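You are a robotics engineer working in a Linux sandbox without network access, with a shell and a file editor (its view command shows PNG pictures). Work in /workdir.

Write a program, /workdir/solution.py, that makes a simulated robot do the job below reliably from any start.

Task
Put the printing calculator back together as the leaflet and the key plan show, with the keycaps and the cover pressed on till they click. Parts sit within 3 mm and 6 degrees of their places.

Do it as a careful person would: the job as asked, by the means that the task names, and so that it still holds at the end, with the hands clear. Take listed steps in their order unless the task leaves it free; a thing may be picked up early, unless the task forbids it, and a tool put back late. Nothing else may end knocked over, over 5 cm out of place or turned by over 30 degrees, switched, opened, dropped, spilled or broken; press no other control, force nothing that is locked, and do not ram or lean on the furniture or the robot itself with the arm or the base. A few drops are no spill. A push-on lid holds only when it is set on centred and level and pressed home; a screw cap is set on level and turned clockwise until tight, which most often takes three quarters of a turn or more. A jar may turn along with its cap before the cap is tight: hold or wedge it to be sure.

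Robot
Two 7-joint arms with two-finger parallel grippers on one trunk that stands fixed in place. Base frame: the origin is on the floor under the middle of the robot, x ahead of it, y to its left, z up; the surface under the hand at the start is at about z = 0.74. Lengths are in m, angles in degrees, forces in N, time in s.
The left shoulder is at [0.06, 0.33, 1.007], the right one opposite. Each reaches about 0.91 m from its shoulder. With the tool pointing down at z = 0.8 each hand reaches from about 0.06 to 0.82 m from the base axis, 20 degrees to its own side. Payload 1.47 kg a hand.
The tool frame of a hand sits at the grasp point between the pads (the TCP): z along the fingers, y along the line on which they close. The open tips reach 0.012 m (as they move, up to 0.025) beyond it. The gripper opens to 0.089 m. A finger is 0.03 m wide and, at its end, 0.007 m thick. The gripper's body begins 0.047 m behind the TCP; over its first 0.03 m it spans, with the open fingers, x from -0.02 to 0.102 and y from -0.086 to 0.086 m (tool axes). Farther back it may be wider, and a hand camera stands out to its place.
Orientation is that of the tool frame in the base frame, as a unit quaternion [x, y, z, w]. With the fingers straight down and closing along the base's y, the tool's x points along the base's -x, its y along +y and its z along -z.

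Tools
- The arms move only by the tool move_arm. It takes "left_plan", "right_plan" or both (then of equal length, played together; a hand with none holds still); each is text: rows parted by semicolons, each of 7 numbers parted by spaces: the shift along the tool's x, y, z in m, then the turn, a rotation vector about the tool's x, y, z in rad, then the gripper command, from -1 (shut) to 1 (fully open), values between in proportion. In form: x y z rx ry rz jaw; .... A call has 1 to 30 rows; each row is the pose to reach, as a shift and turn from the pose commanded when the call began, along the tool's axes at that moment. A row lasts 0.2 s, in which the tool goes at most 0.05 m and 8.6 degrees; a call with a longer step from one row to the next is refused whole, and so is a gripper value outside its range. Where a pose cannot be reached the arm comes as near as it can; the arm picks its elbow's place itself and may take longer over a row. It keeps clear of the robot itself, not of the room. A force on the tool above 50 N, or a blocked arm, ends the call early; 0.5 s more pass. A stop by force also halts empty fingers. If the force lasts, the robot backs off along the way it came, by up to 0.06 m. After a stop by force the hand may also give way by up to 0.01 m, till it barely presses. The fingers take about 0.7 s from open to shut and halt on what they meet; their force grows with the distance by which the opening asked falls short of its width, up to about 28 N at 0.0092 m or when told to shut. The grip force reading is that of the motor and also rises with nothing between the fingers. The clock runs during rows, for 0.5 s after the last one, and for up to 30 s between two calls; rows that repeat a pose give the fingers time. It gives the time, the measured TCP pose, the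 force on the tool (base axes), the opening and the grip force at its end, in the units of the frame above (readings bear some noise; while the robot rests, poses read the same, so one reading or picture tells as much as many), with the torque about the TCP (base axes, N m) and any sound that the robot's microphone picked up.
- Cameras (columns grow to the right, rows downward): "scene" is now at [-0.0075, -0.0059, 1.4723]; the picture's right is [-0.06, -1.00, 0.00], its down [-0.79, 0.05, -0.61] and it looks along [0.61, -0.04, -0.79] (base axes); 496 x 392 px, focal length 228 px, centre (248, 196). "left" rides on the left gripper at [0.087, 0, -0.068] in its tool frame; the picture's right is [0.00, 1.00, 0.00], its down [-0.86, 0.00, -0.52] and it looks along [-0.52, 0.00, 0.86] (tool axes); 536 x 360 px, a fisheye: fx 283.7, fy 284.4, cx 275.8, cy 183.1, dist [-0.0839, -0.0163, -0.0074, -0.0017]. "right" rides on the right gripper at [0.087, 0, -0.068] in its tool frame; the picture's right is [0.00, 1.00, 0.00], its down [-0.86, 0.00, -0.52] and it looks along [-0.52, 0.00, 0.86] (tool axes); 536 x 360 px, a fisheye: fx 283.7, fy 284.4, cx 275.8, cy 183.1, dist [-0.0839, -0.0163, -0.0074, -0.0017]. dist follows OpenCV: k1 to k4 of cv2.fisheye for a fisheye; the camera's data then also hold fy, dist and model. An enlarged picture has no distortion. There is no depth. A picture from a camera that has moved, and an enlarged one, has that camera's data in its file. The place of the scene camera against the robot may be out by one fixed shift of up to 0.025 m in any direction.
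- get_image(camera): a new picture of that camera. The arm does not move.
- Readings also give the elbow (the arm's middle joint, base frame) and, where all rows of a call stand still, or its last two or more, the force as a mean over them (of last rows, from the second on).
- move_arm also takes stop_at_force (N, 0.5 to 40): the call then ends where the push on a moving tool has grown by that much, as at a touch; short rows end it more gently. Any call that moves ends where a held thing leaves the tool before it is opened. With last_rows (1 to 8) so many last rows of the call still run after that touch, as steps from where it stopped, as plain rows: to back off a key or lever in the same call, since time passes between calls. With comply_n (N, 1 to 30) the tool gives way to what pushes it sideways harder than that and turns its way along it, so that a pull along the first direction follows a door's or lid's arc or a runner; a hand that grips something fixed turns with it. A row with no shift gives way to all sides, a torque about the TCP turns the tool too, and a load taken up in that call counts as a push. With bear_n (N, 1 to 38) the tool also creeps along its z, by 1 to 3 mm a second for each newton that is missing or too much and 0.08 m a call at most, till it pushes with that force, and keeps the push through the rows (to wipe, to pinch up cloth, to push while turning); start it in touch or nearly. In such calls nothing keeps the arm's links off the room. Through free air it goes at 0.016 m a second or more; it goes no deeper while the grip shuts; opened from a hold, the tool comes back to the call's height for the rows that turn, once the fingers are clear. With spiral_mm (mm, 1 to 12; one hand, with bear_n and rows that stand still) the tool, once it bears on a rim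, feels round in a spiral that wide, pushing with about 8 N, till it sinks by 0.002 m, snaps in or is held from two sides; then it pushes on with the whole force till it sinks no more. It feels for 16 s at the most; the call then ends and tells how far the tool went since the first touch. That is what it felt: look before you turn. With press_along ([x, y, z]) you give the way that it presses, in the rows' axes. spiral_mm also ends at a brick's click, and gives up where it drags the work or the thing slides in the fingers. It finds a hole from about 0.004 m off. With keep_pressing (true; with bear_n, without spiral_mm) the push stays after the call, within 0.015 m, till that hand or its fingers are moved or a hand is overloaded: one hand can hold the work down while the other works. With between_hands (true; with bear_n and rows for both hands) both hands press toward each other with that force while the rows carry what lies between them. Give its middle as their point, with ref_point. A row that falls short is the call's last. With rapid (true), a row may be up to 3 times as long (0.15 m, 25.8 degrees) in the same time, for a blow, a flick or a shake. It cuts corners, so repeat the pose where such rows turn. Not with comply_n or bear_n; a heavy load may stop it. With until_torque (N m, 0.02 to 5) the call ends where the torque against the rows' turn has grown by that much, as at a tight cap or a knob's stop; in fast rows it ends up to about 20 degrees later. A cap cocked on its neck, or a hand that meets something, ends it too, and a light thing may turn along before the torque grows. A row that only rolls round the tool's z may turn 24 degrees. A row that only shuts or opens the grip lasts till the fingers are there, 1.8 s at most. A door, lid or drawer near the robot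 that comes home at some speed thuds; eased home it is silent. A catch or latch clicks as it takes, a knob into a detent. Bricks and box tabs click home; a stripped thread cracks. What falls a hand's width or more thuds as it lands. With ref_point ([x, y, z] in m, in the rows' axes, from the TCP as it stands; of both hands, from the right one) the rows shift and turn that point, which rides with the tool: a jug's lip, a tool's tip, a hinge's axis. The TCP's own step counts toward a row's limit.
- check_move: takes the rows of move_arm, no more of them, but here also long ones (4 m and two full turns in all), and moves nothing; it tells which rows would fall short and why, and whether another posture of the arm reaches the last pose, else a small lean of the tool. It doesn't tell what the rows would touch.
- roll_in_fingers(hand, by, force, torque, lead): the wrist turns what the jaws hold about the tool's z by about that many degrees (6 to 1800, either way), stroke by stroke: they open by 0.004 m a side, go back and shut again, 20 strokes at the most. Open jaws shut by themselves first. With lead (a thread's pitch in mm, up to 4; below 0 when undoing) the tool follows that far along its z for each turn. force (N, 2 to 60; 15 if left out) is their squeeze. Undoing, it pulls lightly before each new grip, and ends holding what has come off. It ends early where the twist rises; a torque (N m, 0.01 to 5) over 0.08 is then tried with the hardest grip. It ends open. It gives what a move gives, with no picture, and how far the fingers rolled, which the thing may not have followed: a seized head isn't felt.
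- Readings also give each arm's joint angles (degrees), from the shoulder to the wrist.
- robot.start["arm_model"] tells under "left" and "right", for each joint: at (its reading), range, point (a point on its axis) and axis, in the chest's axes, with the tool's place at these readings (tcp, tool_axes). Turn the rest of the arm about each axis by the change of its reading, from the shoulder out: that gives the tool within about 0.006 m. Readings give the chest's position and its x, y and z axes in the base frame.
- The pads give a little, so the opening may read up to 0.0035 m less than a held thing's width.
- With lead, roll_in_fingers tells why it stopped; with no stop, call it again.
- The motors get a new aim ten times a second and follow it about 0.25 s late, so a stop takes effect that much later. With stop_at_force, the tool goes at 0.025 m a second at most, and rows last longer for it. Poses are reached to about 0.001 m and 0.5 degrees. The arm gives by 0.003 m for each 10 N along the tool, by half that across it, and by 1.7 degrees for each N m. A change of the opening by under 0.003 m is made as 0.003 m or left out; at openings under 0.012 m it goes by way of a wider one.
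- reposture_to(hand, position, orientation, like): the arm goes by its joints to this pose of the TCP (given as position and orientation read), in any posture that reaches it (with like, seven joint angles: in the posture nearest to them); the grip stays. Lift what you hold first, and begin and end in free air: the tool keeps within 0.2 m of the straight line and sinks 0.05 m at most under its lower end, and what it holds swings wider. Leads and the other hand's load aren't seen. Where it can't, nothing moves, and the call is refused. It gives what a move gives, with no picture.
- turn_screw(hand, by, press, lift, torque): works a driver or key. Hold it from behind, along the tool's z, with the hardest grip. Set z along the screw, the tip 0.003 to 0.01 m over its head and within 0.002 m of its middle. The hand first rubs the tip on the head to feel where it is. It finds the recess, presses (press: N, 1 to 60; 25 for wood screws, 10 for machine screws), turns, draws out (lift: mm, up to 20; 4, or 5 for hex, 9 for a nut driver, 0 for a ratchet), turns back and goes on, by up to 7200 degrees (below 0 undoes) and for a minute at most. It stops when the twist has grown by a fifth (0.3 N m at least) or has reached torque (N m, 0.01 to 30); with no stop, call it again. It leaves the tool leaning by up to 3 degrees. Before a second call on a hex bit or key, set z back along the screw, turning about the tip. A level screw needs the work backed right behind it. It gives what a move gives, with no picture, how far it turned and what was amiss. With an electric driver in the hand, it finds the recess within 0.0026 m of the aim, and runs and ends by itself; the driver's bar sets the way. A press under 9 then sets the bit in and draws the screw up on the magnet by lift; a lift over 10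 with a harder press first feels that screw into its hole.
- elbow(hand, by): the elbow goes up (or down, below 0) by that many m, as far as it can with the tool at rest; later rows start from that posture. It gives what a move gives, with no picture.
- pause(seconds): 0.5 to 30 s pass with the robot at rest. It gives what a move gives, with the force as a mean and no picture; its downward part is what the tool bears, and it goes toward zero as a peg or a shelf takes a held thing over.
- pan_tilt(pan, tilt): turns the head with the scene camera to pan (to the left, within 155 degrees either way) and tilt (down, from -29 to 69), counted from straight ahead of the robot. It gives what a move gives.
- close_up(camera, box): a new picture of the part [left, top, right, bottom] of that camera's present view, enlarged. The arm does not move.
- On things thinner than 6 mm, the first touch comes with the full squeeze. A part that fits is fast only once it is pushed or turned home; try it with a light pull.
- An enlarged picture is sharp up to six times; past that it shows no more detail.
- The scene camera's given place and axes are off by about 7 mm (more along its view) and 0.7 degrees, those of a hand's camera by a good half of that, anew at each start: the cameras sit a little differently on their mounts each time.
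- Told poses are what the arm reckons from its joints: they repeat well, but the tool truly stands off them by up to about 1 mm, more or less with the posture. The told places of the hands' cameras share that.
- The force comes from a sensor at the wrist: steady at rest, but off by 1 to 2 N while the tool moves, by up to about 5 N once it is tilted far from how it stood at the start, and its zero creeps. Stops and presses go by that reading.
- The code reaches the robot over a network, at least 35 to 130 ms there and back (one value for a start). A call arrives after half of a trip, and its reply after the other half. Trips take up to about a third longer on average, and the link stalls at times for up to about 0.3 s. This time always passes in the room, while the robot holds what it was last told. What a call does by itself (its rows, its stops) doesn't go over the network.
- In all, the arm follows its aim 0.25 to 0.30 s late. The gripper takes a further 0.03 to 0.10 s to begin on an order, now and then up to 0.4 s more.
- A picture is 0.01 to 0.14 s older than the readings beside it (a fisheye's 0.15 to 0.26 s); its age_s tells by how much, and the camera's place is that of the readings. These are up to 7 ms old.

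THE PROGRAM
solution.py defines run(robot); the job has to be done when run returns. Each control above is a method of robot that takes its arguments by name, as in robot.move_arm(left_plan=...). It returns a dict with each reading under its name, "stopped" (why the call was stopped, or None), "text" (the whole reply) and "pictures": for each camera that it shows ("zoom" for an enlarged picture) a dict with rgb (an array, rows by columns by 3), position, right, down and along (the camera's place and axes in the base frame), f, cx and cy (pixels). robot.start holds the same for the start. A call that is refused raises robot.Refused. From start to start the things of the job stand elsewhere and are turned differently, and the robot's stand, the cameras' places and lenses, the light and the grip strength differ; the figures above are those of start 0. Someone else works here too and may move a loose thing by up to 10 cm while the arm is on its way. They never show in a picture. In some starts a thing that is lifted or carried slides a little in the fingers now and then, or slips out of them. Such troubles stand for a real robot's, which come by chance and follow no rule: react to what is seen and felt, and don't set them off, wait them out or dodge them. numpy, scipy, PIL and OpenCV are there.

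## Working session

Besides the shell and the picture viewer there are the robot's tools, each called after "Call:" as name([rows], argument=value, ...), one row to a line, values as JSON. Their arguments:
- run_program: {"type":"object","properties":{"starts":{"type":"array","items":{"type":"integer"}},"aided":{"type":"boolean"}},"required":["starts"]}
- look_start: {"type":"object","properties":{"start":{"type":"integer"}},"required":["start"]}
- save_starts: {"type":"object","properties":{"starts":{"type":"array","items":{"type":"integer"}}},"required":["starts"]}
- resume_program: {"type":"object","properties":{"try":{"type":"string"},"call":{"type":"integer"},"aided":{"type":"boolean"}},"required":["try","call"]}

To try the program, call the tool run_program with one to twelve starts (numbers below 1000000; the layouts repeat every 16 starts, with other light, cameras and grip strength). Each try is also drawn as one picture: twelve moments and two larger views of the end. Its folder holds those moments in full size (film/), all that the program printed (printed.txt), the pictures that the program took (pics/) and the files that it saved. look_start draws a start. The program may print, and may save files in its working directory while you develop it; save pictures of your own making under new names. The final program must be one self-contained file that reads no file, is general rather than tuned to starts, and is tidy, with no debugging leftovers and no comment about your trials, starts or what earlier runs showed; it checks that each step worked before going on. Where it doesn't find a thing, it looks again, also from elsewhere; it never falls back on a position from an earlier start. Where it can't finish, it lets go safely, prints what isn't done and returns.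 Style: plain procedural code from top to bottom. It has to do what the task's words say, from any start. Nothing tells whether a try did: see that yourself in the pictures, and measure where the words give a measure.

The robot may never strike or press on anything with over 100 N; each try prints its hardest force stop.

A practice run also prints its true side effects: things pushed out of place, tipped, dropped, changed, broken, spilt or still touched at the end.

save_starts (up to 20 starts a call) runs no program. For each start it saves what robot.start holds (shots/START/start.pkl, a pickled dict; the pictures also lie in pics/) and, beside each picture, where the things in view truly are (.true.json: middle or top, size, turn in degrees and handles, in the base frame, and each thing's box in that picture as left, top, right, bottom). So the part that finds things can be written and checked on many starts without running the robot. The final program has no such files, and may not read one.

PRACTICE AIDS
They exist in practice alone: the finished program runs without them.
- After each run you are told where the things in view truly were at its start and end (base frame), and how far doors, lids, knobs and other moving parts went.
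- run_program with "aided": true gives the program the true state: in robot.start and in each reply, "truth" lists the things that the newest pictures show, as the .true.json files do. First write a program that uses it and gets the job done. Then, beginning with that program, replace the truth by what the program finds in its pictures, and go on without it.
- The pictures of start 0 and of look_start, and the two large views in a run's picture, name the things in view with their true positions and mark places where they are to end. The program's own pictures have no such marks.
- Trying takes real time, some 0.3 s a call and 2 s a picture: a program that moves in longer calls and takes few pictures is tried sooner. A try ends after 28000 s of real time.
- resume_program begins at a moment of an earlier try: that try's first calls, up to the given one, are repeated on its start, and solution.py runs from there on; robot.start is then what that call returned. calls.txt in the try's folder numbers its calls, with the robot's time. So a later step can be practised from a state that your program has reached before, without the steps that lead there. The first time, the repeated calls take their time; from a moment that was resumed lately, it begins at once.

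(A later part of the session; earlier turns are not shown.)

```bash
cd /workdir; cat src/f_*.py src/g_*.py src/h_*.py
```

```text
# ---------------------------------------------------------------- room for the gripper

BOARD_HEIGHT, BOARD_SLOPE = 280.0, 0.6
GRIPPER_BODY = [block(-26, 26, -54, 54, -85, -47), block(26, 106, -17, 17, -100, -58), block(-58, 50, -54, 54, -250, -85)]


def finger_blocks(gap):
    tip, face = tip_length(gap), gap / 2
    finger = [block(-13, 13, face, face + 8, tip - 3, tip), block(-16, 16, face, face + 8, tip - 42, tip - 3),
              block(-8.5, 8.5, face + 8, face + 15, tip - 42, tip - 8),
              block(-10, 10, face, face + 35, tip - 62, tip - 46), block(-10, 10, face, face + 53, tip - 80, tip - 62)]
    return finger + [corners * (1, -1, 1) for corners in finger]


def lattice(corners, step):
    sides = [np.linspace(low, high, int((high - low) / step) + 2) for low, high in zip(corners.min(0), corners.max(0))]
    return np.array(list(product(*sides)))


@cache
def gripper_points(gap):
    return np.vstack([lattice(corners, 5 if corners[:, 2].max() > 0 else 12) for corners in finger_blocks(gap)]
                     + [lattice(corners, 30) for corners in GRIPPER_BODY])


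def calculator_blocks(job):
    return ([(job.calculator, corners) for corners in CALCULATOR_BLOCKS]
            + [(job.calculator @ SEATS[name], box(kind_of(name).size)) for name in job.fitted])


def rest_blocks(job):
    return [] if job.rest is None else [(job.rest, corners) for corners in REST_BLOCKS]


def loose_blocks(job, but=None):
    return [(pose, box(kind_of(name).size)) for name, pose in job.loose.items() if name != but]


def obstacles(job, but=None):
    return calculator_blocks(job) + rest_blocks(job) + loose_blocks(job, but)


def distances(points, blocks):
    """How far each point is from the nearest of the blocks, each given as its pose and its corners."""
    nearest = np.full(len(points), np.inf)
    for pose, corners in blocks:
        local = (points - pose[:3, 3]) @ pose[:3, :3]
        outside = np.maximum(np.maximum(corners.min(0) - local, local - corners.max(0)), 0)
        nearest = np.minimum(nearest, (outside ** 2).sum(1))
    return np.sqrt(nearest)


def board_distances(job, points):
    """How far each point is from the leaflet and the key plan, which lean back."""
    height = points[:, 2] - TABLE
    feet = points - np.outer(height, (BOARD_SLOPE, 0, 1))
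    return np.where(height < BOARD_HEIGHT, sample(job.map.to_boards, pixels(job.map, feet)), np.inf)


def room(job, tool, gap, blocks):
    """The gripper's least distance from the table, the boards and the blocks."""
    points = apply(tool, gripper_points(gap))
    low = points[points[:, 2] < TABLE + 90]
    return min(points[:, 2].min() - TABLE, board_distances(job, points).min() - 5, distances(low, blocks).min(initial=99))


# ---------------------------------------------------------------- going from place to place

def drawn_in(job, hand, pose):
    """The pose, drawn toward the shoulder as far as the arm's reach and the boards demand."""
    step = shift(*unit((job.shoulder[hand] - pose[:3, 3])[:2]) * 4)
    for _ in range(40):
        clear = job.map is None or board_distances(job, apply(pose, gripper_points(FULL_GAP))).min() > 15
        if clear and wrist(job, hand, pose)[0] < MOST_STRETCH:
            break
        pose = step @ pose
    return pose


def way_up(job, hand, pose):
    poses = [pose]
    while poses[-1][2, 3] < TRAVEL_HEIGHT - 1:
        poses.append(drawn_in(job, hand, shift(z=min(30, TRAVEL_HEIGHT - poses[-1][2, 3])) @ poses[-1]))
    return poses


def travel(job, hand, goal, gap=None):
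    """Takes the tool over everything on the table to the goal, turning the way its last joint allows."""
    up, down = way_up(job, hand, job.aim[hand]), way_up(job, hand, goal)[::-1]
    a, b = up[-1], down[0]
    joint = job.reading[hand + "_joint angles"][6] * SIDE[hand]
    spin_a = joint + (wrist(job, hand, a)[1] - joint + 180) % 360 - 180
    spin_b = wrist(job, hand, b)[1]
    count = int(max(apart(a, b)[0] / 38, (abs(spin_b - spin_a) + apart(a, b)[0] / 8) / 7)) + 1
    across = [tool_at(job, hand, (a + t * (b - a))[:3, 3], (a + t * (b - a))[:3, 2], spin_a + t * (spin_b - spin_a))
              for t in np.arange(1, count) / count]
    across = [drawn_in(job, hand, pose) for pose in across] + [b]
    legs = np.array_split(np.array(across), min(int(apart(a, b)[0] / 320) + 1, len(across)))
    return ((len(up) == 1 or follow(job, hand, up[1:])) and all(swing(job, hand, leg) for leg in legs)
            and follow(job, hand, down, gap, pace=30))


def park(job, hand):
    """Takes the hand out of the way of the other one and of the scene camera."""
    place = np.array([230, 580 * SIDE[hand], TABLE + 270])
    if norm(job.aim[hand][:3, 3] - place) > 10:
        spin = np.clip(job.reading[hand + "_joint angles"][6] * SIDE[hand], -90, 90)
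        travel(job, hand, tool_at(job, hand, place, DOWN, spin))


def go(job, hand, goal, gap=None):
    park(job, OTHER[hand])
    return travel(job, hand, goal, gap)


# ---------------------------------------------------------------- choosing grips

OPENING, HOVER = 8, 45.0
PITCHES = (0, 10, -10, 20, -20, 30, -30, 40, -40, 50, -50)


def tool_on(yaw, pitch, gap, spare):
    """The tool pose whose fingers end level with the origin, pitched about the line on which they close.

    The lower corner of pitched pads lies spare mm beyond the origin.
    """
    pose = turn("z", yaw) @ turn("y", 180 + pitch)
    side = np.sign(-pitch)
    corner = apply(pose, (13 * side, 0, tip_length(gap) - 3))
    return shift(*np.r_[unit(pose[:2, 0]) * side * spare, 3] - corner) @ pose


@cache
def grips_of(name):
    """The ways to hold a part: the tool's pose in the part's frame, the width between the pads, and a cost."""
    kind, grips = kind_of(name), []
    for (yaw, width, depth, along), flip, pitch in product(kind.holds, (0, 180), PITCHES):
        run = abs(apply(turn("z", yaw), kind.size)[0])
        pose = turn("z", yaw) @ shift(along, 0, kind.size[2] / 2 - depth) @ tool_on(flip, pitch, width, min(13, run / 4))
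        grips.append(SimpleNamespace(pose=pose, width=width, cost=abs(along) / 15 + abs(depth - kind.holds[0][2]) / 4))
    return grips


@cache
def corner_grips(name):
    """Grips across a corner of the part, by which it can be turned from one face onto the next."""
    grips = []
    for yaw, over, flip, pitch in product(range(0, 360, 90), (0, 180), (0, 180), (35, 55)):
        axes = turn("z", yaw) @ turn("x", over)
        size = size_in(name, inv(axes))
        tool = turn("y", 180 + pitch) @ turn("z", flip)
        x, _, z = 4.2 - size / 2 - apply(tool, grid((-13, 13), [0], tip_length(size[1]) - 3)).min(0)
        grips.append(SimpleNamespace(pose=axes @ shift(x, 0, z) @ tool, width=size[1], cost=0))
    return grips


def strain(job, hand, tools):
    """How awkward each pose is for this arm; infinite where it, or the hover above it, is out of reach."""
    stretch, spin = wrist(job, hand, tools)
    lean = np.degrees(np.arccos(np.clip(-tools[..., 2, 2], -1, 1)))
    across = np.maximum(-SIDE[hand] * tools[..., 1, 3], 0)
    cost = (lean / 10 + 4 * np.maximum(-tools[..., 2, 0], 0) + (spin / 130) ** 2 + np.maximum(stretch - 610, 0) / 30
            + (across / 150) ** 2)
    return np.where(reaches(job, hand, tools) & reaches(job, hand, shift(z=HOVER) @ tools) & (lean < 68), cost, np.inf)


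def cramp(job, tool, gap, blocks):
    """How tight it is round the gripper; infinite where it would touch something."""
    space = room(job, tool, gap, blocks)
    return np.inf if space < 0.5 else max(4 - space, 0) / 2


def alike(name, pose):
    """The poses in which the part lies just as it does in this one."""
    rolls = (0, 15, -15) if kind_of(name).round else (0,)
    turns = (0,) if name in STEMS else range(0, 360, kind_of(name).period)
    return [pose @ turn("z", yaw) @ turn("x", roll) for yaw in turns for roll in rolls]


def plan(job, name, start, goal):
    """The easiest way to carry a part from the start to the goal; None if there is none."""
    grips = corner_grips(name) if tumbled(name, start) or tumbled(name, goal) else grips_of(name)
    poses = [np.array(alike(name, end)) for end in (start, goal)]
    tools = [np.array([options @ grip.pose for grip in grips]) for options in poses]
    costs = np.array([strain(job, hand, tools[0])[:, :, None] + strain(job, hand, tools[1])[:, None] for hand in HANDS])
    costs += [[[[grip.cost + 2 * job.failed.count((hand, id(grip)))]] for grip in grips] for hand in HANDS]
    blocks = obstacles(job, but=name)
    tightness = cache(lambda end, g, i: cramp(job, tools[end][g, i], grips[g].width + OPENING, blocks))
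    best, best_cost = None, np.inf
    for h, g, i, j in zip(*np.unravel_index(costs.argsort(None), costs.shape)):
        cost = costs[h, g, i, j]
        for end, option in enumerate((i, j)):
            if cost < best_cost:
                cost += tightness(end, g, option)
        if cost < best_cost:
            best_cost = cost
            best = SimpleNamespace(cost=cost, name=name, hand=HANDS[h], grip=grips[g], start=poses[0][i], goal=poses[1][j])
    return best


def way_to_seat(job, name, start):
    return plan(job, name, start, job.calculator @ shift(z=kind_of(name).free) @ SEATS[name])


def free_places(job, name, keep_clear):
    """A few places on the table with room for the part and for the gripper round it, the handiest first."""
    size = kind_of(name).size
    places = grid(range(300, 701, 20), range(-480, 481, 20), TABLE + size[2] / 2)
    borders = np.minimum(shows(job.map, job.map.to_edge, places), shows(job.map, job.map.to_boards, places))
    space = np.minimum(distances(places, obstacles(job, but=name) + keep_clear), borders - 30) - norm(size[:2]) / 2
    costs = np.maximum(45 - space, 0) / 8 + norm(places[:, :2] - (480, 0), axis=1) / 100
    costs[space < 15] = np.inf
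    chosen = []
    while len(chosen) < 5 and costs.min() < np.inf:
        chosen.append(places[costs.argmin()])
        costs[norm(places - chosen[-1], axis=1) < 90] = np.inf
    return chosen


def cost_of(way):
    return way.cost if way else np.inf


def way_aside(job, name, keep_clear=(), falls=(np.eye(4),), onward=lambda pose: 0):
    """The easiest way to a free place on the table, counting what onward gives as the cost of going on from there."""
    best, best_cost = None, np.inf
    turns = range(0, 360 if name in STEMS else kind_of(name).period, 45)
    for (rank, place), fall, yaw in product(enumerate(free_places(job, name, list(keep_clear))), falls, turns):
        goal = lying(name, place, heading(job.loose[name]) + yaw, fall)
        way = plan(job, name, job.loose[name], goal)
        cost = cost_of(way) + rank / 2
        if cost < best_cost:
            cost += onward(goal)
        if cost < best_cost:
            best, best_cost = way, cost
    return best


def way_upright(job, name):
    """A way to lay a fallen part upright, or else onto a side from which it can be."""
    def onward(pose):
        return min(cost_of(plan(job, name, pose, lying(name, pose[:3, 3], yaw))) for yaw in range(0, 360, 45))

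    return way_aside(job, name) or way_aside(job, name, falls=FALLS[1:], onward=onward)


# ---------------------------------------------------------------- the table as the scene camera shows it

MAP_LOW, MAP_HIGH, FARTHEST = (220, -680), (1040, 620), 950


def distance_map(mask):
    return cv2.distanceTransform((~mask).astype(np.uint8), cv2.DIST_L2, 5)


def grown(mask, by):
    return distance_map(mask) <= by


def shrunk(mask, by):
    return distance_map(~mask) > by


def covered(view, blocks):
    """The pixels that the blocks cover."""
    mask = np.zeros(view.image.shape[:2], np.uint8)
    for pose, corners in blocks:
        cv2.fillConvexPoly(mask, cv2.convexHull(pixels(view, corners, pose).astype(np.int32)), 1)
    return mask > 0


def places_in(view, mask, name):
    kind = kind_of(name)
    axes = [np.arange(low, high, kind.grain) for low, high in zip(MAP_LOW, MAP_HIGH)]
    centres = np.stack(np.meshgrid(*axes, TABLE + kind.size[2] / 2), -1).reshape(-1, 3)
    return centres[shows(view, mask.astype(np.float32), centres) > 0.5, :2]


def picture_table(job, pan=0):
    for hand in HANDS:
        park(job, hand)
    job.robot.pan_tilt(pan=pan, tilt=52)
    job.lens["scene"] = job.robot.get_image(camera="scene")["pictures"]["scene"]
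    return [close_up(job, "scene", block(x0, x1, y, y + 440, TABLE, TABLE + 50))
            for x0, x1 in ((240, 580), (580, 1020)) for y in (-670, -250, 170)]


def map_table(job, tiles):
    """Notes where the table, the calculator, the boards and the rest are; tells whether the calculator shows."""
    top = top_view(tiles, MAP_LOW, MAP_HIGH, TABLE, 1.0)
    top.colours = colour_maps(top.image)
    wood = (top.colours["wood"] > 0.5) & top.seen
    bare = top.ground[shrunk(wood, 12)]
    table = grown(covered(top, [(np.eye(4), np.vstack([bare, bare * (0, 1, 1) + (MAP_HIGH[0], 0, 0)]))]), 12)
    top.to_edge = distance_map(~table)
    solid = table & ~wood
    pose = find_calculator(job, top, places_in(top, grown(cv2.blur(top.colours["blue"], (9, 9)) > 0.6, 120), "calculator"))
    if pose is None:
        return False
    job.calculator = pose
    solid &= ~grown(covered(top, calculator_blocks(job)), 3)
    core = grown(shrunk(table & ~grown(shrunk(~solid, 7), 7), 48), 48)
    boards = shrunk(core, 25) | grown(core, 25) & solid & (top.colours["slate"] < 0.3)
    top.to_boards = distance_map(boards)
    top.islands = solid & ~boards & (top.to_edge > 8) & (top.ground[..., 0] < FARTHEST)
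    green = top.image[..., 1]
    shade = np.clip((cv2.medianBlur(green.astype(np.uint8), 15) / (green + 1) - 1.03) / 0.1, 0, 1)
    shade *= cv2.medianBlur(wood.astype(np.uint8), 21) * (top.to_edge > 25)
    top.colours["shade"] = cv2.GaussianBlur(shade.astype(np.float32), (0, 0), 1.5)
    busy = cv2.GaussianBlur(top.colours["shade"], (0, 0), 35)
    found = spot(top, "rest", places_in(top, busy > 0.5 * busy.max(), "rest"))
    job.rest = found[0][1] if found and found[0][0] > 0.2 else None
    job.map = top
    return True


def leads_in(view, mask, names):
    """Where loose parts of these kinds seem to lie within the mask: a list of kinds and poses."""
    leads = []
    for name in names:
        for score, pose in spot(view, name, places_in(view, mask, name), most=14 if name == "cap" else 1):
            if score > 0.45:
                leads.append((name, pose))
                mask = mask & ~covered(view, [(pose, box(kind_of(name).size + 4))])
    return leads
```

```bash
cd /workdir; cat src/i_*.py; cat dev/dbg.py
```

```text
# ---------------------------------------------------------------- looking with the hand cameras

# The sides from which a hand looks at a place: its lean away from the shoulder and the angle of its last joint.
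SIDES = ((0.6, 0), (0.3, 100), (0.3, -100), (0, 0))


def own_gripper(job, hand):
    return [(tool_pose(job, hand), corners) for corners in finger_blocks(finger_gap(job, hand)) + GRIPPER_BODY[:1]]


def lookout(job, hand, target, distance, lean, spin):
    """The tool pose from which the hand's camera has the target in its middle; None if the arm can't get there."""
    outward = unit(np.r_[(target - job.shoulder[hand])[:2], 0])
    tool = shift(*target)
    for _ in range(3):
        tool = tool_at(job, hand, tool[:3, 3], DOWN + lean * outward, spin)
        tool = shift(*target - apply(tool @ job.seat[hand], (0, 0, distance))) @ tool
    clear = job.map is None or room(job, tool, FULL_GAP, obstacles(job)) > 15
    return tool if clear and reaches(job, hand, tool) else None


def calculator_view(job, hand):
    view = close_up(job, hand, apply(job.calculator, block(-110, 110, -145, 145, 30, 30)))
    view.colours = colour_maps(view.image)
    return view


def calibrate(job, hand):
    """Works out how the hand's camera sits on its mount from views of the calculator; tells whether they agree."""
    target = apply(job.calculator, (0, -25, 35))
    tools = [lookout(job, hand, target, distance, lean, spin)
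             for spin, distance, lean in product(range(-120, 121, 30), (205, 330), (0.15, 0.55, 1.0))]
    tools = [tool for tool in tools if tool is not None]
    chosen = [0] if tools else []
    while 0 < len(chosen) < min(6, len(tools)):
        chosen.append(np.argmax([min(np.dot(apart(tool, tools[i]), (0.4, 1)) for i in chosen) for tool in tools]))
    sightings = []
    for i in sorted(chosen):
        if go(job, hand, tools[i], FULL_GAP):
            view = calculator_view(job, hand)
            pose = find_calculator(job, view, places_near(job.calculator[:2, 3], 50, 5))
            if pose is not None:
                job.calculator = pose
                sightings.append((view.told, inv(view.pose) @ pose))
    if len(sightings) < 3:
        return False

    def misfits(guess):
        standing = on_table(*guess[6:9]) @ shift(z=guess[9])
        seen = [untwist(inv(standing) @ told @ twist(guess[:6]) @ pose) / (0.6, 0.6, 0.6, 0.2, 0.2, 0.15)
                for told, pose in sightings]
        return np.r_[np.ravel(seen), guess[:6] / (5, 5, 9, 0.5, 0.5, 0.5), guess[9] / 0.2]

    solution = least_squares(misfits, np.r_[np.zeros(6), job.calculator[:2, 3], heading(job.calculator), 0])
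    P("calibrated", hand, len(tools), len(sightings), solution.x, abs(solution.fun).max(), solution.fun[:-7].reshape(-1, 6).std(0))  # DBG
    if abs(solution.fun).max() > 6:
        return False
    job.mount[hand], job.calculator = twist(solution.x[:6]), on_table(*solution.x[6:9])
    return True


def calibrate_scene(job, before):
    """Shifts the scene camera's place till it shows the calculator where the hands have found it.

    It must still stand where that camera showed it before.
    """
    picture_table(job)
    view = calculator_view(job, "scene")
    seen = find_calculator(job, view, places_near(job.calculator[:2, 3], 60, 5))
    P("scene sees", seen is not None and (six(seen), six(before)))  # DBG
    if seen is None or apart(seen, job.calculator)[1] > 3 or norm((seen - before)[:2, 3]) > 15:
        return False
    job.mount["scene"] = inv(view.told) @ job.calculator @ inv(seen) @ view.pose
    P("scene mount", six(job.mount["scene"]))  # DBG
    return True


def fit_loose(view, name, guess, spotted, blocks):
    """The pose of a loose part and the share of its outlines that shows: flat, propped on something, or fallen over."""
    kind = kind_of(name)
    upright = [spotted, spotted @ turn("z", 90)]
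    fallen = [lying(name, pose[:3, 3], heading(pose), fall) for pose in upright for fall in FALLS * (kind.size.max() < 40)]
    options = [(guess, False, 0.03)] + [(pose, False, 0) for pose in upright] + [(pose, False, -0.05) for pose in fallen]
    options += [(pose, True, -0.08) for pose in [guess] + upright]
    best, best_share, best_score = guess, 0, 0
    for start, propped, bonus in options:
        if best_score < 1 + bonus:
            height, tilt = (8, 12) if propped else (0.7, 0.3)
            up = abs(start[2, :3]).round()
            sigma = np.r_[np.where(up, height, 8), np.where(up, 10, tilt) * (0.001 if kind.round else 1, 1, 1)]
            pose, share = fit(view, start, kind.edges, sigma, (3 * kind.grain, 1.5 * kind.grain, 1.5, 0.8, 0.5), blocks)
            score = share + bonus - 0.1 * (name == "cartridge" and facing(view, pose) < 0.2)
            if score > best_score:
                best, best_share, best_score = pose, share, score
    return best, best_share


def locate(job, hand, name, guess, within):
    """Looks for a loose part of this kind near the guess; gives its own name and its pose, or None."""
    kind = kind_of(name)
    span = norm(kind.size[:2]) / 2 + within + 25
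    view = close_up(job, hand, block(-span, span, -span, span, 0, 0) + guess[:3, 3])
    view.colours = colour_maps(view.image)
    found = spot(view, name, places_near(guess[:2, 3], within, kind.grain))
    if not found or found[0][0] < 0.25:
        P("   not spotted", name, found)  # DBG
        snap("unspotted " + name, view, guess)  # DBG
        return None
    pose, share = fit_loose(view, name, guess, found[0][1], own_gripper(job, hand) + obstacles(job))
    P("   located", name, "score %.2f share %.2f" % (found[0][0], share), six(pose), "off", (pose - guess)[:3, 3], "up", pose[2, :3])  # DBG
    snap("locate " + name, view, pose, guess)  # DBG
    if kind is KINDS["cap"]:
        likeness, key, read = read_key(view, pose)
        P("   read", key, "%.2f facing %.2f" % (likeness, facing(view, read)))  # DBG
        distance, angle = apart(pose, guess)
        if likeness + 0.2 * (key == name) > 0.85:
            name, pose = (key if key in STEMS else name if name in STEMS else missing(job)[-1]), read
        elif name not in STEMS or distance > 6 or angle > 15:
            return None
    return (name, pose) if share > 0.6 and name not in job.fitted else None


def look_down_on(job, point, side=SIDES[0]):
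    """Brings a hand's camera over the point, unless one is there already; gives that hand, or None."""
    hands = sorted(HANDS, key=lambda hand: norm((point - job.shoulder[hand])[:2]))
    for hand in hands if side == SIDES[0] else ():
        camera = job.aim[hand] @ job.seat[hand]
        aside = apply(inv(camera), point)
        if norm((camera[:3, 3] - point)[:2]) < 90 and 170 < aside[2] < 260 and norm(aside[:2]) < 80:
            return hand
    for lean, hand in product(sorted((0, 0.25, 0.55, 0.8, 1.1), key=lambda lean: abs(lean - side[0])), hands):
        tool = lookout(job, hand, point, 215, lean, side[1])
        if tool is not None and go(job, hand, tool, FULL_GAP):
            return hand
    return None


def inspect(job, name, guess):
    """Notes the part that lies near the guess, if one shows there from one of several sides."""
    for side in SIDES:
        hand = look_down_on(job, guess[:3, 3], side)
        found = hand and locate(job, hand, name, guess, 20)
        if found:
            job.loose[found[0]] = found[1]
            return


def missing(job):
    return [name for name in SEATS if name not in job.fitted and name not in job.loose]


def missing_kinds(job):
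    kinds = ["cap" if name in STEMS else name for name in missing(job)]
    return [kind for kind in ("cover", "roll", "cartridge", "platen", "cap") if kind in kinds]


def survey(job):
    """Brings the map and the places of the loose parts up to date; tells whether the calculator was found."""
    if not any(map_table(job, picture_table(job, pan)) for pan in (0, 15, -15)):
        return False
    known, job.loose = job.loose, {}
    leads = []
    for name, pose in leads_in(job.map, job.map.islands, missing_kinds(job)):
        same = [other for other in known if kind_of(other) is kind_of(name) and norm((known[other] - pose)[:2, 3]) < 7
                and (name == "cap" or abs((heading(known[other]) - heading(pose) + 90) % 180 - 90) < 15)]
        if same:
            job.loose[same[0]] = known.pop(same[0])
        else:
            leads.append((name, pose))
    leads += known.items()
    P("survey: kept", list(job.loose), "leads", [(n, p[:2, 3].round().tolist()) for n, p in leads])  # DBG
    snap_map(job)  # DBG
    here = np.array([300, -600])
    while leads:
        name, pose = leads.pop(np.argmin([norm(pose[:2, 3] - here) + 500 * (pose[1, 3] > 0) for _, pose in leads]))
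        here = pose[:2, 3]
        if name in missing(job) + missing_kinds(job):
            inspect(job, name, pose)
    return True


def sweep(job):
    """Goes over the table with the hand cameras, from behind the calculator on, till no part is missing."""
    places = grid(range(320, 900, 180), range(-630, 631, 180), TABLE)
    places = places[shows(job.map, job.map.to_edge, places) > 0]
    for place in sorted(places, key=lambda place: norm(place - job.calculator[:3, 3] - (150, 0, 0))):
        hand = missing(job) and look_down_on(job, place + (0, 0, 40))
        if hand:
            view = close_up(job, hand, block(-170, 170, -170, 170, 0, 0) + place)
            top = top_view([view], place[:2] - 170, place[:2] + 170, TABLE, 1.0)
            top.colours = colour_maps(top.image)
            bare = (shows(job.map, job.map.to_edge, top.ground) > 0) & (shows(job.map, job.map.to_boards, top.ground) > 0)
            known = calculator_blocks(job) + loose_blocks(job) + own_gripper(job, hand)
            leads = leads_in(top, top.seen & bare & ~covered(top, known), missing_kinds(job))
            P("   sweep", place, [(n, p[:2, 3].round().tolist()) for n, p in leads])  # DBG
            snap("sweep", view, shift(*place))  # DBG
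            for kind, pose in leads:
                if kind in missing_kinds(job):
                    inspect(job, kind, pose)


import pickle as _pk, time as _tm, os as _os, copy as _cp
np.set_printoptions(precision=2, suppress=True, linewidth=200, legacy='1.25')
DEBUG = []
_N = [0]
VERBOSE = False
def P(*a):
    with open('out.txt', 'a') as f: print(*a, file=f)
def six(T): return np.round(untwist(T), 2)
def tell(job, h, tag='', text=False):
    r = job.reading
    P(tag, h[0], 't', r['time'], 'err', np.round((tool_pose(job, h) - job.aim[h])[:3, 3], 2), '%.2f' % apart(tool_pose(job, h), job.aim[h])[1], 'F', r[h + '_contact_force'], 'gap', r[h + '_finger_gap'], 'STOP' if r['stopped'] else '', 'REACH' if 'out of reach' in r['text'] else '', job.heard[-40:], 'q', np.round(r[h + '_joint angles']).astype(int).tolist() if VERBOSE else '')
    if text: P('      AT', tool_pose(job, h)[:3, 3], r[h + '_joint angles'], r['stopped'], r['text'][:300].replace('\n', ' | '))
def _jpg(im): return cv2.imencode('.jpg', np.clip(im + 0.5, 0, 255).astype(np.uint8)[..., ::-1], [cv2.IMWRITE_JPEG_QUALITY, 96, cv2.IMWRITE_JPEG_SAMPLING_FACTOR, cv2.IMWRITE_JPEG_SAMPLING_FACTOR_444])[1]
def snap(tag, view, pose, extra=None):
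    _N[0] += 1
    P('      [#%d %s]' % (_N[0], tag))
    with open('views.pkl', 'ab') as f: _pk.dump(dict(n=_N[0], tag=tag, jpg=_jpg(view.image), vpose=view.pose, f=view.f, centre=view.centre, pose=pose, extra=extra), f)
def snap_map(job): snap('map', job.map, job.calculator, dict(job.loose))
def save(job):
    j = _cp.copy(job); j.robot = None; j.lens = {}; j.reading = {k: v for k, v in job.reading.items() if k != 'pictures'}
    j.map = SimpleNamespace(pose=job.map.pose, f=job.map.f, centre=job.map.centre, to_boards=job.map.to_boards.astype(np.float16), to_edge=job.map.to_edge.astype(np.float16))
    _pk.dump(j, open('job.pkl', 'wb'))
```

```bash
cd /workdir; cat src/j_*.py src/k_*.py
```

```text
# ---------------------------------------------------------------- picking up and letting go

def holds_on(job, way):
    return abs(finger_gap(job, way.hand) - way.grip.width) < 2


def lower(job, hand, tool, force, pace=2.0):
    """Lowers the tool to this pose unless it touches something; gives the height by which it stays above it."""
    arrived = follow(job, hand, [tool], pace=pace, stop_at_force=force)
    short = tool_pose(job, hand)[2, 3] - tool[2, 3]
    if arrived and short > 1.5:
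        follow(job, hand, [shift(z=-short) @ tool], pace=pace, stop_at_force=force)
    return tool_pose(job, hand)[2, 3] - tool[2, 3]


def let_go(job, hand, rise=HOVER):
    follow(job, hand, [], min(finger_gap(job, hand) + 6, FULL_GAP))
    follow(job, hand, [shift(z=rise) @ job.aim[hand]], pace=15)


def let_go_here(job, hand):
    """Lowers what the hand holds till it touches something, and lets go."""
    lower(job, hand, shift(z=TABLE - job.aim[hand][2, 3]) @ job.aim[hand], 4, pace=5)
    let_go(job, hand)


def grasp(job, way):
    """Comes down from the hover and shuts the fingers on the thing; tells whether it is between them."""
    hand, tool = way.hand, way.start @ way.grip.pose
    follow(job, hand, [shift(z=kind_of(way.name).size[2] + 10) @ tool], pace=20)
    short = lower(job, hand, tool, 6, pace=5)
    tell(job, hand, "   down short %.1f" % short)  # DBG
    if short < 2:
        follow(job, hand, [], 0)
        way.held = inv(tool_pose(job, hand)) @ way.start
        way.held[1, 3] = 0
        tell(job, hand, "   shut")  # DBG
        if holds_on(job, way):
            return True
    let_go(job, hand)
    return False


def pick(job, way):
    """Finds the part anew from the hover, takes it and lifts it; tells whether it is held."""
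    name, hand, grip = way.name, way.hand, way.grip
    P("   plan", name, hand, "cost %.1f" % way.cost, six(grip.pose), np.round(wrist(job, hand, way.start @ grip.pose)), np.round(wrist(job, hand, way.goal @ grip.pose)), way.goal[:3, 3])  # DBG
    if not go(job, hand, shift(z=HOVER) @ way.start @ grip.pose, grip.width + OPENING):
        tell(job, hand, "   GO FAILED", True)  # DBG
        return False
    found = locate(job, hand, name, job.loose.pop(name), 8)
    if not found:
        return False
    job.loose[found[0]] = found[1]
    start = min(alike(name, found[1]), key=lambda pose: apart(pose, way.start)[1])
    if found[0] != name or apart(start, way.start)[1] > 20:
        return False
    way.start = start
    if room(job, start @ grip.pose, grip.width + OPENING, obstacles(job, but=name)) < 0 or not grasp(job, way):
        return False
    del job.loose[name]
    follow(job, hand, [shift(z=HOVER) @ job.aim[hand]], pace=15)
    tell(job, hand, "   lifted")  # DBG
    return holds_on(job, way)


def put_down(job, way, pose):
    """Sets the held part down on the table in this pose; tells whether it got there."""
    tool = pose @ inv(way.held)
    arrived = any(holds_on(job, way) and go(job, way.hand, shift(z=HOVER) @ tool) for _ in range(2))
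    tell(job, way.hand, "   put down", not arrived)  # DBG
    if not holds_on(job, way):
        return False
    if not arrived:
        let_go_here(job, way.hand)
        return False
    follow(job, way.hand, [shift(z=20) @ tool], pace=15)
    lower(job, way.hand, tool, 4, pace=4)
    tell(job, way.hand, "   set down")  # DBG
    let_go(job, way.hand)
    job.loose[way.name] = lying(way.name, pose[:3, 3], heading(pose)) if kind_of(way.name).round else pose
    return True


def carry(job, way):
    return way is not None and pick(job, way) and put_down(job, way, way.goal)


def measure_held(job, way):
    """Notes how the part sits in the fingers now; tells whether it shows there."""
    tool, kind = tool_pose(job, way.hand), kind_of(way.name)
    view = close_up(job, way.hand, apply(tool @ way.held, box(kind.size + 20)))
    axes = abs(way.held[:3, :3].T)
    sigma = np.r_[axes @ (3, 1.5, 3), axes @ (1.5, 8, 1.5)] * (1, 1, 1, 0.001 if kind.round else 1, 1, 1)
    reaches = (1.4 * kind.grain, 0.8 * kind.grain, 0.7, 0.4)
    best, best_share = None, kind.clear - 0.1
    for x, z in sorted(places_near((0, 0), 9, 3), key=norm):
        start = tool @ shift(x, 0, z) @ way.held
        pose, share = fit(view, start, edges_of(way.name), sigma, reaches, own_gripper(job, way.hand))
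        if share > best_share:
            best, best_share = pose, share + 0.03
        if share > kind.clear:
            break
    P("   held", way.name, "share %.2f" % (best_share - 0.03), (x, z), "change", best is not None and six(inv(tool) @ best @ inv(way.held) @ shift(*way.held[:3, 3])) - np.r_[way.held[:3, 3], 0, 0, 0])  # DBG
    snap("held " + way.name, view, tool @ way.held if best is None else best, tool)  # DBG
    if best is not None:
        way.held = inv(tool) @ best
    return best is not None


def measure_calculator(job, hand, blocks=()):
    """Refines the calculator's pose from where the hand is; tells whether it stands about where it was."""
    view = close_up(job, hand, apply(job.calculator, block(-80, 80, -120, 58, 30, 45)))
    pose, share = fit_calculator(job, view, job.calculator, (3, 3, 2, 0.3, 0.3, 1), (4, 2, 1, 0.6, 0.4),
                                 own_gripper(job, hand) + list(blocks))
    P("   calc share %.2f" % share, "change", six(inv(job.calculator) @ pose))  # DBG
    snap("calc", view, pose)  # DBG
    if share > 0.45:
        job.calculator = pose
    return share > 0.45


# ---------------------------------------------------------------- putting a part on the calculator

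TRIALS = np.vstack([(0, 0, 0), disc(0.9, count=3), (0, 0, 0), -disc(0.9, count=3), disc(1.7, count=8)])


def put_on(job, way):
    """Sets the held part into its seat, feeling for it round the measured place; tells whether it went in."""
    hand, kind = way.hand, kind_of(way.name)
    seat = inv(job.calculator) @ shift(z=-kind.free) @ way.goal

    def tool_for(height, aside=(0, 0, 0)):
        return job.calculator @ shift(*aside) @ shift(z=height) @ seat @ inv(way.held)

    def measured():
        return (holds_on(job, way) and measure_held(job, way)
                and measure_calculator(job, hand, [(tool_pose(job, hand) @ way.held, box(kind.size))]))

    arrived = go(job, hand, tool_for(kind.rim + 24))
    tell(job, hand, "   arrived", not arrived)  # DBG
    if not (arrived and measured()):
        return False
    follow(job, hand, [tool_for(kind.rim + 4)], pace=5, stop_at_force=6)
    job.heard = ""
    for count, aside in enumerate(TRIALS):
        if count % 4 == 0 and not measured():
            return False
        follow(job, hand, [tool_for(kind.rim + 2.5, aside)], pace=10)
        short = lower(job, hand, tool_for(kind.free, aside), 6)
        tell(job, hand, "   trial %s short %.1f" % (aside[:2], short))  # DBG
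        if not holds_on(job, way):
            return False
        if short < 2.3:
            let_go(job, hand, 20)
            return True
        follow(job, hand, [shift(z=3) @ job.aim[hand]], pace=10)
    return False


def clicked(job):
    return "snap" in job.heard or "click" in job.heard


def press(job, name):
    """Presses on the part with the shut fingertips till it clicks; tells whether it did."""
    kind, blocks = kind_of(name), obstacles(job)
    spots = [SEATS[name] @ shift(z=kind.size[2] / 2) @ tool_on(yaw, pitch, 0, 0)
             for yaw in range(0, 360, 90) for pitch in PITCHES[:9]]
    costs = [[strain(job, hand, tool) + cramp(job, tool, 0, blocks) + sum(apart(tool, job.aim[hand])) / 60
              for tool in job.calculator @ spots] for hand in HANDS]
    h, i = np.unravel_index(np.argmin(costs), np.shape(costs))
    hand, above = HANDS[h], job.calculator @ shift(z=kind.free + 9) @ spots[i]
    distance, angle = apart(above, job.aim[hand])
    arrived = costs[h][i] < np.inf and (follow(job, hand, [], 0) and follow(job, hand, [above], pace=15)
                                        if angle < 15 and distance < 40 else go(job, hand, above, 0))
    if not (arrived and measure_calculator(job, hand, [(job.calculator @ shift(z=kind.free) @ SEATS[name], box(kind.size))])):
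        return False
    tool = job.calculator @ spots[i]
    follow(job, hand, [shift(z=kind.free + 6) @ tool], pace=10)
    for force in (20, 30, 40):
        lower(job, hand, shift(z=-20) @ tool, force)
        tell(job, hand, "   press %d at %.1f" % (force, (tool_pose(job, hand) - tool)[2, 3]))  # DBG
        follow(job, hand, [shift(z=4) @ tool], pace=10)
        if clicked(job):
            break
    follow(job, hand, [shift(z=HOVER) @ tool], pace=20)
    follow(job, hand, [], 40)
    return clicked(job)


def shows_seated(job, hand, name):
    """Whether the hand's camera shows the part in its seat."""
    kind = kind_of(name)
    if not (hand and measure_calculator(job, hand, [(job.calculator @ SEATS[name], box(kind.size))])):
        return False
    seat = job.calculator @ SEATS[name]
    view = close_up(job, hand, apply(seat, box(kind.size + 16)))
    pose, share = fit(view, seat, edges_of(name), (1, 1, 2, 0.01 if kind.round else 2, 2, 2), (2.5, 1.5, 0.8, 0.5),
                      own_gripper(job, hand) + calculator_blocks(job))
    P("   seated", name, "share %.2f" % share, six(inv(seat) @ pose))  # DBG
    snap("seated " + name, view, pose, seat)  # DBG
    distance, angle = apart(seat, pose)
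    return share > 0.55 and distance < 2.7 and angle < 5.5


def sits_right(job, name):
    """Whether the part shows in its seat, from where the hand is or else from other sides."""
    place = (job.calculator @ SEATS[name])[:3, 3]
    hand = min(HANDS, key=lambda hand: norm(job.aim[hand][:3, 3] - place))
    if norm(job.aim[hand][:3, 3] - place) < 120 and shows_seated(job, hand, name):
        return True
    return any(shows_seated(job, look_down_on(job, place, side), name) for side in SIDES)


# ---------------------------------------------------------------- the job

ATTEMPTS = 10
FARTHEST_SEAT, HANDY_SEAT = 800, 700


def begin(robot):
    job = SimpleNamespace(robot=robot, reading=robot.start, heard="", gap={}, aim={}, shoulder={}, seat={},
                          mount={camera: np.eye(4) for camera in HANDS + ("scene",)}, lens=dict(robot.start["pictures"]),
                          map=None, calculator=np.eye(4), rest=None, loose={}, fitted=[], failed=[], silent=[])
    for hand in HANDS:
        job.gap[hand] = FULL_GAP
        job.aim[hand] = tool_pose(job, hand)
        job.seat[hand] = inv(job.aim[hand]) @ camera_pose(job.lens[hand])
        job.shoulder[hand] = (np.array(robot.start["chest position"]) + robot.start["arm_model"][hand]["point"][0]) * 1000
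    return job


def get_ready(job):
    """Finds the calculator, calibrates the cameras on it and finds the parts."""
    for pan in (0, 0, 15, -15):
        if map_table(job, picture_table(job, pan)):
            before = job.calculator
            if all(calibrate(job, hand) for hand in HANDS) and calibrate_scene(job, before) and survey(job):
                sweep(job)
                return True
    return False


def seat_distance(job):
    """How far the farthest seat is from the nearer shoulder."""
    return max(min(norm((job.calculator @ seat)[:2, 3] - job.shoulder[hand][:2]) for hand in HANDS) for seat in SEATS.values())


def near(job, blocks, distance):
    """The loose parts within this distance of the blocks, the nearest first."""
    gaps = {name: distances(apply(pose, lattice(box(kind_of(name).size), 10)), blocks).min() for name, pose in job.loose.items()}
    return sorted((name for name in gaps if gaps[name] < distance), key=gaps.get)


def make_room(job, name):
    """Moves one of the part's neighbours out of the way; tells whether it did."""
    size = kind_of(name).size
    for other in near(job, [(job.loose[name], box(size))], 55):
        way = other != name and way_aside(job, other, [(job.loose[name], box(size + 100))])
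        if way:
            return carry(job, way)
    return False


def lay_aside(job, name, keep_clear=()):
    """Takes a part to a free place, or a neighbour if that is in the way; tells whether the part has gone there."""
    way = way_aside(job, name, keep_clear) if name in job.loose else None
    if name in job.loose and not way:
        make_room(job, name)
    return carry(job, way)


def draw_near(job):
    """Clears a lane in front of the calculator and pulls it toward the robot by its cartridge holder."""
    lanes = []
    for angle in (0, 20, -20, 40, -40):
        pull = apply(turn("z", angle), (HANDY_SEAT - seat_distance(job), 0, 0))
        lane = [(shift(*pull * part) @ job.calculator, CASE) for part in np.linspace(0.2, 1, 5)]
        if all(distances(apply(pose, lattice(corners, 10)), lane).min() > 10 for pose, corners in rest_blocks(job)):
            lanes.append((len(near(job, lane, 22)) + abs(angle) / 10, pull, lane))
    if not lanes:
        return
    _, pull, lane = min(lanes, key=lambda option: option[0])
    P("draw near", pull, near(job, lane, 22))  # DBG
    if not all(lay_aside(job, name, lane) for name in near(job, lane, 22)):
        return
    way = plan(job, "holder", job.calculator @ HOLDER, shift(*pull) @ job.calculator @ HOLDER)
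    if not (way and go(job, way.hand, shift(z=HOVER) @ way.start @ way.grip.pose, way.grip.width + OPENING)
            and measure_calculator(job, way.hand)):
        return
    way.start = job.calculator @ HOLDER
    if grasp(job, way):
        follow(job, way.hand, [shift(*pull) @ job.aim[way.hand]], pace=5, stop_at_force=20)
        tell(job, way.hand, "   pulled")  # DBG
        follow(job, way.hand, [tool_pose(job, way.hand)])
        let_go(job, way.hand)


def hemmed_in(job, name):
    """Whether the parts that go on the calculator before this one would keep the fingers from it."""
    later = SimpleNamespace(**{**vars(job), "fitted": list(SEATS)[:list(SEATS).index(name)], "loose": {}})
    return cost_of(plan(later, name, job.loose[name], job.loose[name])) > cost_of(
        plan(SimpleNamespace(**{**vars(later), "fitted": []}), name, job.loose[name], job.loose[name])) + 3


def prepare(job):
    """Brings the calculator within reach, and takes away the parts that lie too close to it."""
    for _ in range(ATTEMPTS):
        if seat_distance(job) > FARTHEST_SEAT:
            draw_near(job)
        elif all(lay_aside(job, name) for name in [name for name in job.loose if hemmed_in(job, name)]):
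            return
        survey(job)


def choose_way(job, name):
    """The way to the seat, after the part or its neighbours have been laid better where that is needed."""
    for _ in range(4):
        pose = job.loose[name]
        direct = None if tumbled(name, pose) else way_to_seat(job, name, pose)
        if cost_of(direct) < 7:
            return direct

        def onward(place):
            cost = cost_of(way_to_seat(job, name, place))
            return cost if cost < cost_of(direct) - 3 else np.inf

        aside = way_upright(job, name) if tumbled(name, pose) else way_aside(job, name, onward=onward)
        P("   direct", cost_of(direct), "aside", cost_of(aside), "tumbled", tumbled(name, pose))  # DBG
        if direct and not aside:
            return direct
        if not (carry(job, aside) if aside else make_room(job, name)):
            return None
    return None


def press_home(job, name):
    """Presses the part till it clicks, if it is one that does; tells whether it sits right."""
    if kind_of(name).clicks and not press(job, name) and not (survey(job) and press(job, name)):
        job.silent.append(name)
    return sits_right(job, name) or kind_of(name).clicks and clicked(job)


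def fit_part(job, name):
    """Takes the part to its seat, presses it home if it is to click, and checks it; tells whether it is done."""
    for attempt in range(ATTEMPTS):
        P("=====", name, attempt, job.reading["time"])  # DBG
        if (attempt or name not in job.loose) and not survey(job):
            continue
        if name not in job.loose:
            sweep(job)
        if name not in job.loose:
            return False
        way = choose_way(job, name)
        if not way:
            continue
        if pick(job, way):
            if not put_on(job, way):
                put_down(job, way, way.start)
            elif press_home(job, name):
                return True
        P("   FAILED", name)  # DBG
        job.failed.append((way.hand, id(way.grip)))
    return False


def assemble(job):
    """Fits the parts in their order, and looks at the end whether those in sight are all still in their seats."""
    for _ in range(2):
        for name in SEATS:
            if name not in job.fitted:
                if not fit_part(job, name):
                    return
                job.fitted.append(name)
        P("===== final check", job.reading["time"])  # DBG
        job.fitted = [name for name in SEATS if name in ("platen", "cartridge") or sits_right(job, name)]
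        if len(job.fitted) == len(SEATS):
            return


def run(robot):
    job = begin(robot)
    try:
        if get_ready(job):
            P("loose", {n: p[:3, 3].round().tolist() + [round(heading(p))] for n, p in job.loose.items()})  # DBG
            save(job)  # DBG
            prepare(job)
            assemble(job)
    except robot.Refused as refusal:
        print("The robot refused a move:", refusal)
    for hand in HANDS:
        if job.gap[hand] == 0 and finger_gap(job, hand) > 5:
            let_go_here(job, hand)
        park(job, hand)
    undone = [name for name in SEATS if name not in job.fitted]
    print("Not fitted: " + ", ".join(undone) if undone else "All parts are in their seats.")
    if job.silent:
        print("No click heard from: " + ", ".join(job.silent))
```

```bash
cd /workdir; cat tmp/base.py tmp/sub.py tmp/v.py tmp/log.sh; echo ----; cat tmp/p1.py; echo ----; cat tmp/r1.py; ls runs; ls runs/014_start21 runs/015_start18; df -h . | tail -1
```

```text
import pickle,glob,os,sys,time
os.chdir('/workdir')
for f in sorted(glob.glob('src/[a-w]_*.py')): exec(compile(open(f).read(),f,'exec'))
np.set_printoptions(precision=2,suppress=True,linewidth=180)
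def six(T): return np.round(untwist(T),2)
SETS=sorted(glob.glob('runs/01[12]_start*'),key=lambda s:int(s.split('start')[1]))
def load(d): return pickle.load(open(d+'/log.pkl','rb'))
def montage(ims,cols,name='tmp/a.png'):
    H=max(i.shape[0] for i in ims); W=max(i.shape[1] for i in ims); m=np.zeros((H*-(-len(ims)//cols),W*cols,3),np.uint8)
    for k,im in enumerate(ims):
        if im.ndim==2: im=np.dstack([im]*3)
        r,c=divmod(k,cols); m[r*H:r*H+im.shape[0],c*W:c*W+im.shape[1]]=np.clip(im,0,255)
    cv2.imwrite(name,m[...,::-1])
DEBUG=[None]
def P(*a): print(*a)
def snap(*a): pass
def draw(k=-1,sc=1,crop=None):
    view,pose,points,at,miss,weight,H=DEBUG[k]
    im=cv2.resize(np.clip(255*(view.image/255)**0.7,0,255).astype(np.uint8),None,fx=sc,fy=sc,interpolation=cv2.INTER_CUBIC)
    sp=pixels(view,points,pose)
    for a,e,w in zip(sp,miss,weight): cv2.circle(im,tuple((a*sc*16-8).astype(int)),10,(0,255,0) if abs(e)<1.2 and w>0 else (255,0,0) if w>0 else (0,120,255),-1,16,4)
    if crop:
        c=(sp.mean(0)*sc).astype(int); im=cv2.getRectSubPix(im,(crop,crop),(float(c[0]),float(c[1])))
    return im
def truth_of(d):
    import json
    n=int(d.split('start')[1])%16; T={}
    for c in ['scene','left','right']:
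        for t in json.load(open(f'shots/{n}/pics/000_{c}.true.json'))['things']: T[tuple(t['centre'])]=t
    return list(T.values())
NAME={'number keycap':'cap','printing calculator':'calculator','platen roller':'platen','ink cartridge':'cartridge','tally roll':'roll','printer cover':'cover'}
def views(run):
    out={}
    with open('runs/%s/views.pkl'%run,'rb') as f:
        while True:
            try: d=pickle.load(f)
            except Exception: break
            out[d['n']]=d
    return out
def as_view(d): return SimpleNamespace(pose=d['vpose'],f=d['f'],centre=d['centre'],image=cv2.imdecode(d['jpg'],1)[...,::-1].astype(np.float32))
def overlay(d,size=500,lines=True):
    v=as_view(d); im=np.clip(255*(v.image/255)**0.7,0,255).astype(np.uint8).copy(); t=d['tag'].split()
    sh=[]
    if t[0]=='calc': sh=CALCULATOR_EDGES+[edge(STEM+(x,y,0)) for x,y in STEMS.values()]
    elif len(t)>1 and t[1] in list(KINDS)+list(STEMS): sh=kind_of(t[1]).edges
    for s in sh*lines:
        p,_=outline(v,d['pose'],s)
        for a in pixels(v,p,d['pose'])[::2]: cv2.circle(im,tuple((np.clip(a,-999,9999)*16-8).astype(int)),10,(0,255,0),-1,16,4)
    k=size/max(im.shape[:2]); im=cv2.resize(im,None,fx=k,fy=k,interpolation=cv2.INTER_AREA)
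    cv2.putText(im,'%d %s'%(d['n'],d['tag']),(3,14),0,0.5,(255,255,0),1); return im
def sub(p, *pairs):
    p='/workdir/src/'+p if '/' not in p else p
    s=open(p).read()
    for a,b in zip(pairs[::2],pairs[1::2]):
        assert s.count(a)==1,(p,a,s.count(a))
        s=s.replace(a,b)
    open(p,'w').write(s)
def setdef(p, name, text):
    import re
    p='/workdir/src/'+p
    s=open(p).read()
    m=re.search(r'^(@cache\n)?def %s\(.*?(?=\n\n\n|\n*\Z)'%name,s,re.S|re.M)
    assert m,(p,name)
    s=s[:m.start()]+text.strip('\n')+s[m.end():]
    open(p,'w').write(s)
# v.py cols size run:n,n,n run:n ...
exec(open('/workdir/tmp/base.py').read())
ims=[]
for a in sys.argv[3:]:
    r,ns=a.split(':'); V=views(r); ims+=[overlay(V[int(n)],int(sys.argv[2])) for n in ns.split(',')]
montage(ims,int(sys.argv[1]))
#!/bin/bash
# log.sh run 'from-regex' lines : compact log
awk -v a="$2" '$0~a{f=1} f' /workdir/runs/$1/out.txt | sed -z 's/\n *\[#\([0-9]*\)[^]]*\]/ #\1/g' | sed -E 's/ +/ /g; s/\[ /[/g; s/(snap|thud|click)+/\1/' | grep -v '^ AT' | cut -c1-${4:-170} | head -$3
----
exec(open('/workdir/tmp/base.py').read())
JOBS=pickle.load(open('tmp/jobs.pkl','rb'))
def lean(t): return np.degrees(np.arccos(min(1,-t[2,2])))
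def carry(job,way):
    if way is None: print('   no carry'); return False
    print('   carry',way.name,way.hand,'%.1f'%way.cost,way.start[:2,3].round(),way.goal[:2,3].round(),round(lean(way.goal@way.grip.pose)))
    job.loose[way.name]=way.goal; return True
def go(*a): return True
def measure_calculator(*a): return True
def grasp(job,way):
    print('   drag',way.hand,way.cost,lean(way.start@way.grip.pose)); job.calculator=way.goal@inv(HOLDER); return False
for n,job in JOBS.items():
    if len(sys.argv)>1 and str(n) not in sys.argv[1:]: continue
    out=[];t0=time.time(); job.failed=[]
    print(n,seat_distance(job))
    if seat_distance(job)>FARTHEST_SEAT: draw_near(job)
    for name in SEATS:
        way=choose_way(job,name)
        if way is None: out.append(name[:4]+':NONE')
        else: out.append('%s:%s%.0f/%.0f'%(name[:4],way.hand[0],way.cost,lean(way.goal@way.grip.pose)))
        del job.loose[name]; job.fitted.append(name)
    print(n,'%.0fs'%(time.time()-t0),' '.join(out),flush=True)
----
exec(open('/workdir/tmp/base.py').read())
ims=[]
for s in range(16,28):
    j=pickle.load(open('runs/014_start%d/job.pkl'%s,'rb')); V=views('014_start%d'%s)
    d=[d for d in V.values() if d['tag']=='map'][0]; v=as_view(d)
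    im=np.clip(255*(v.image/255)**0.8,0,255).astype(np.uint8).copy()
    for p,c in rest_blocks(j): cv2.polylines(im,[cv2.convexHull(pixels(v,c,p).astype(np.int32))],True,(0,255,0),1)
    im=np.rot90(im)[:,:]; im=np.ascontiguousarray(im[60:660,560:1200]); cv2.putText(im,str(s),(3,20),0,0.7,(255,255,0),2)
    ims.append(cv2.resize(im,None,fx=0.72,fy=0.72,interpolation=cv2.INTER_AREA))
montage(ims,4)
003_start7
004_start7
005_start7
006_start7
007_start7
008_start7
009_start7
010_start7
011_start2
011_start6
012_start0
012_start10
012_start12
012_start13
012_start14
012_start15
012_start3
012_start4
012_start5
012_start8
013_start14
013_start7
014_start16
014_start17
014_start18
014_start19
014_start20
014_start21
014_start22
014_start23
014_start24
014_start25
014_start26
014_start27
015_start18
015_start19
runs/014_start21:
calls.txt
film.png
job.pkl
out.txt
printed.txt
solution.py
views.pkl

runs/015_start18:
calls.txt
film
film.png
job.pkl
out.txt
pics
printed.txt
solution.py
views.pkl
/dev/vda        252G  2.1G   80G   3% /
```

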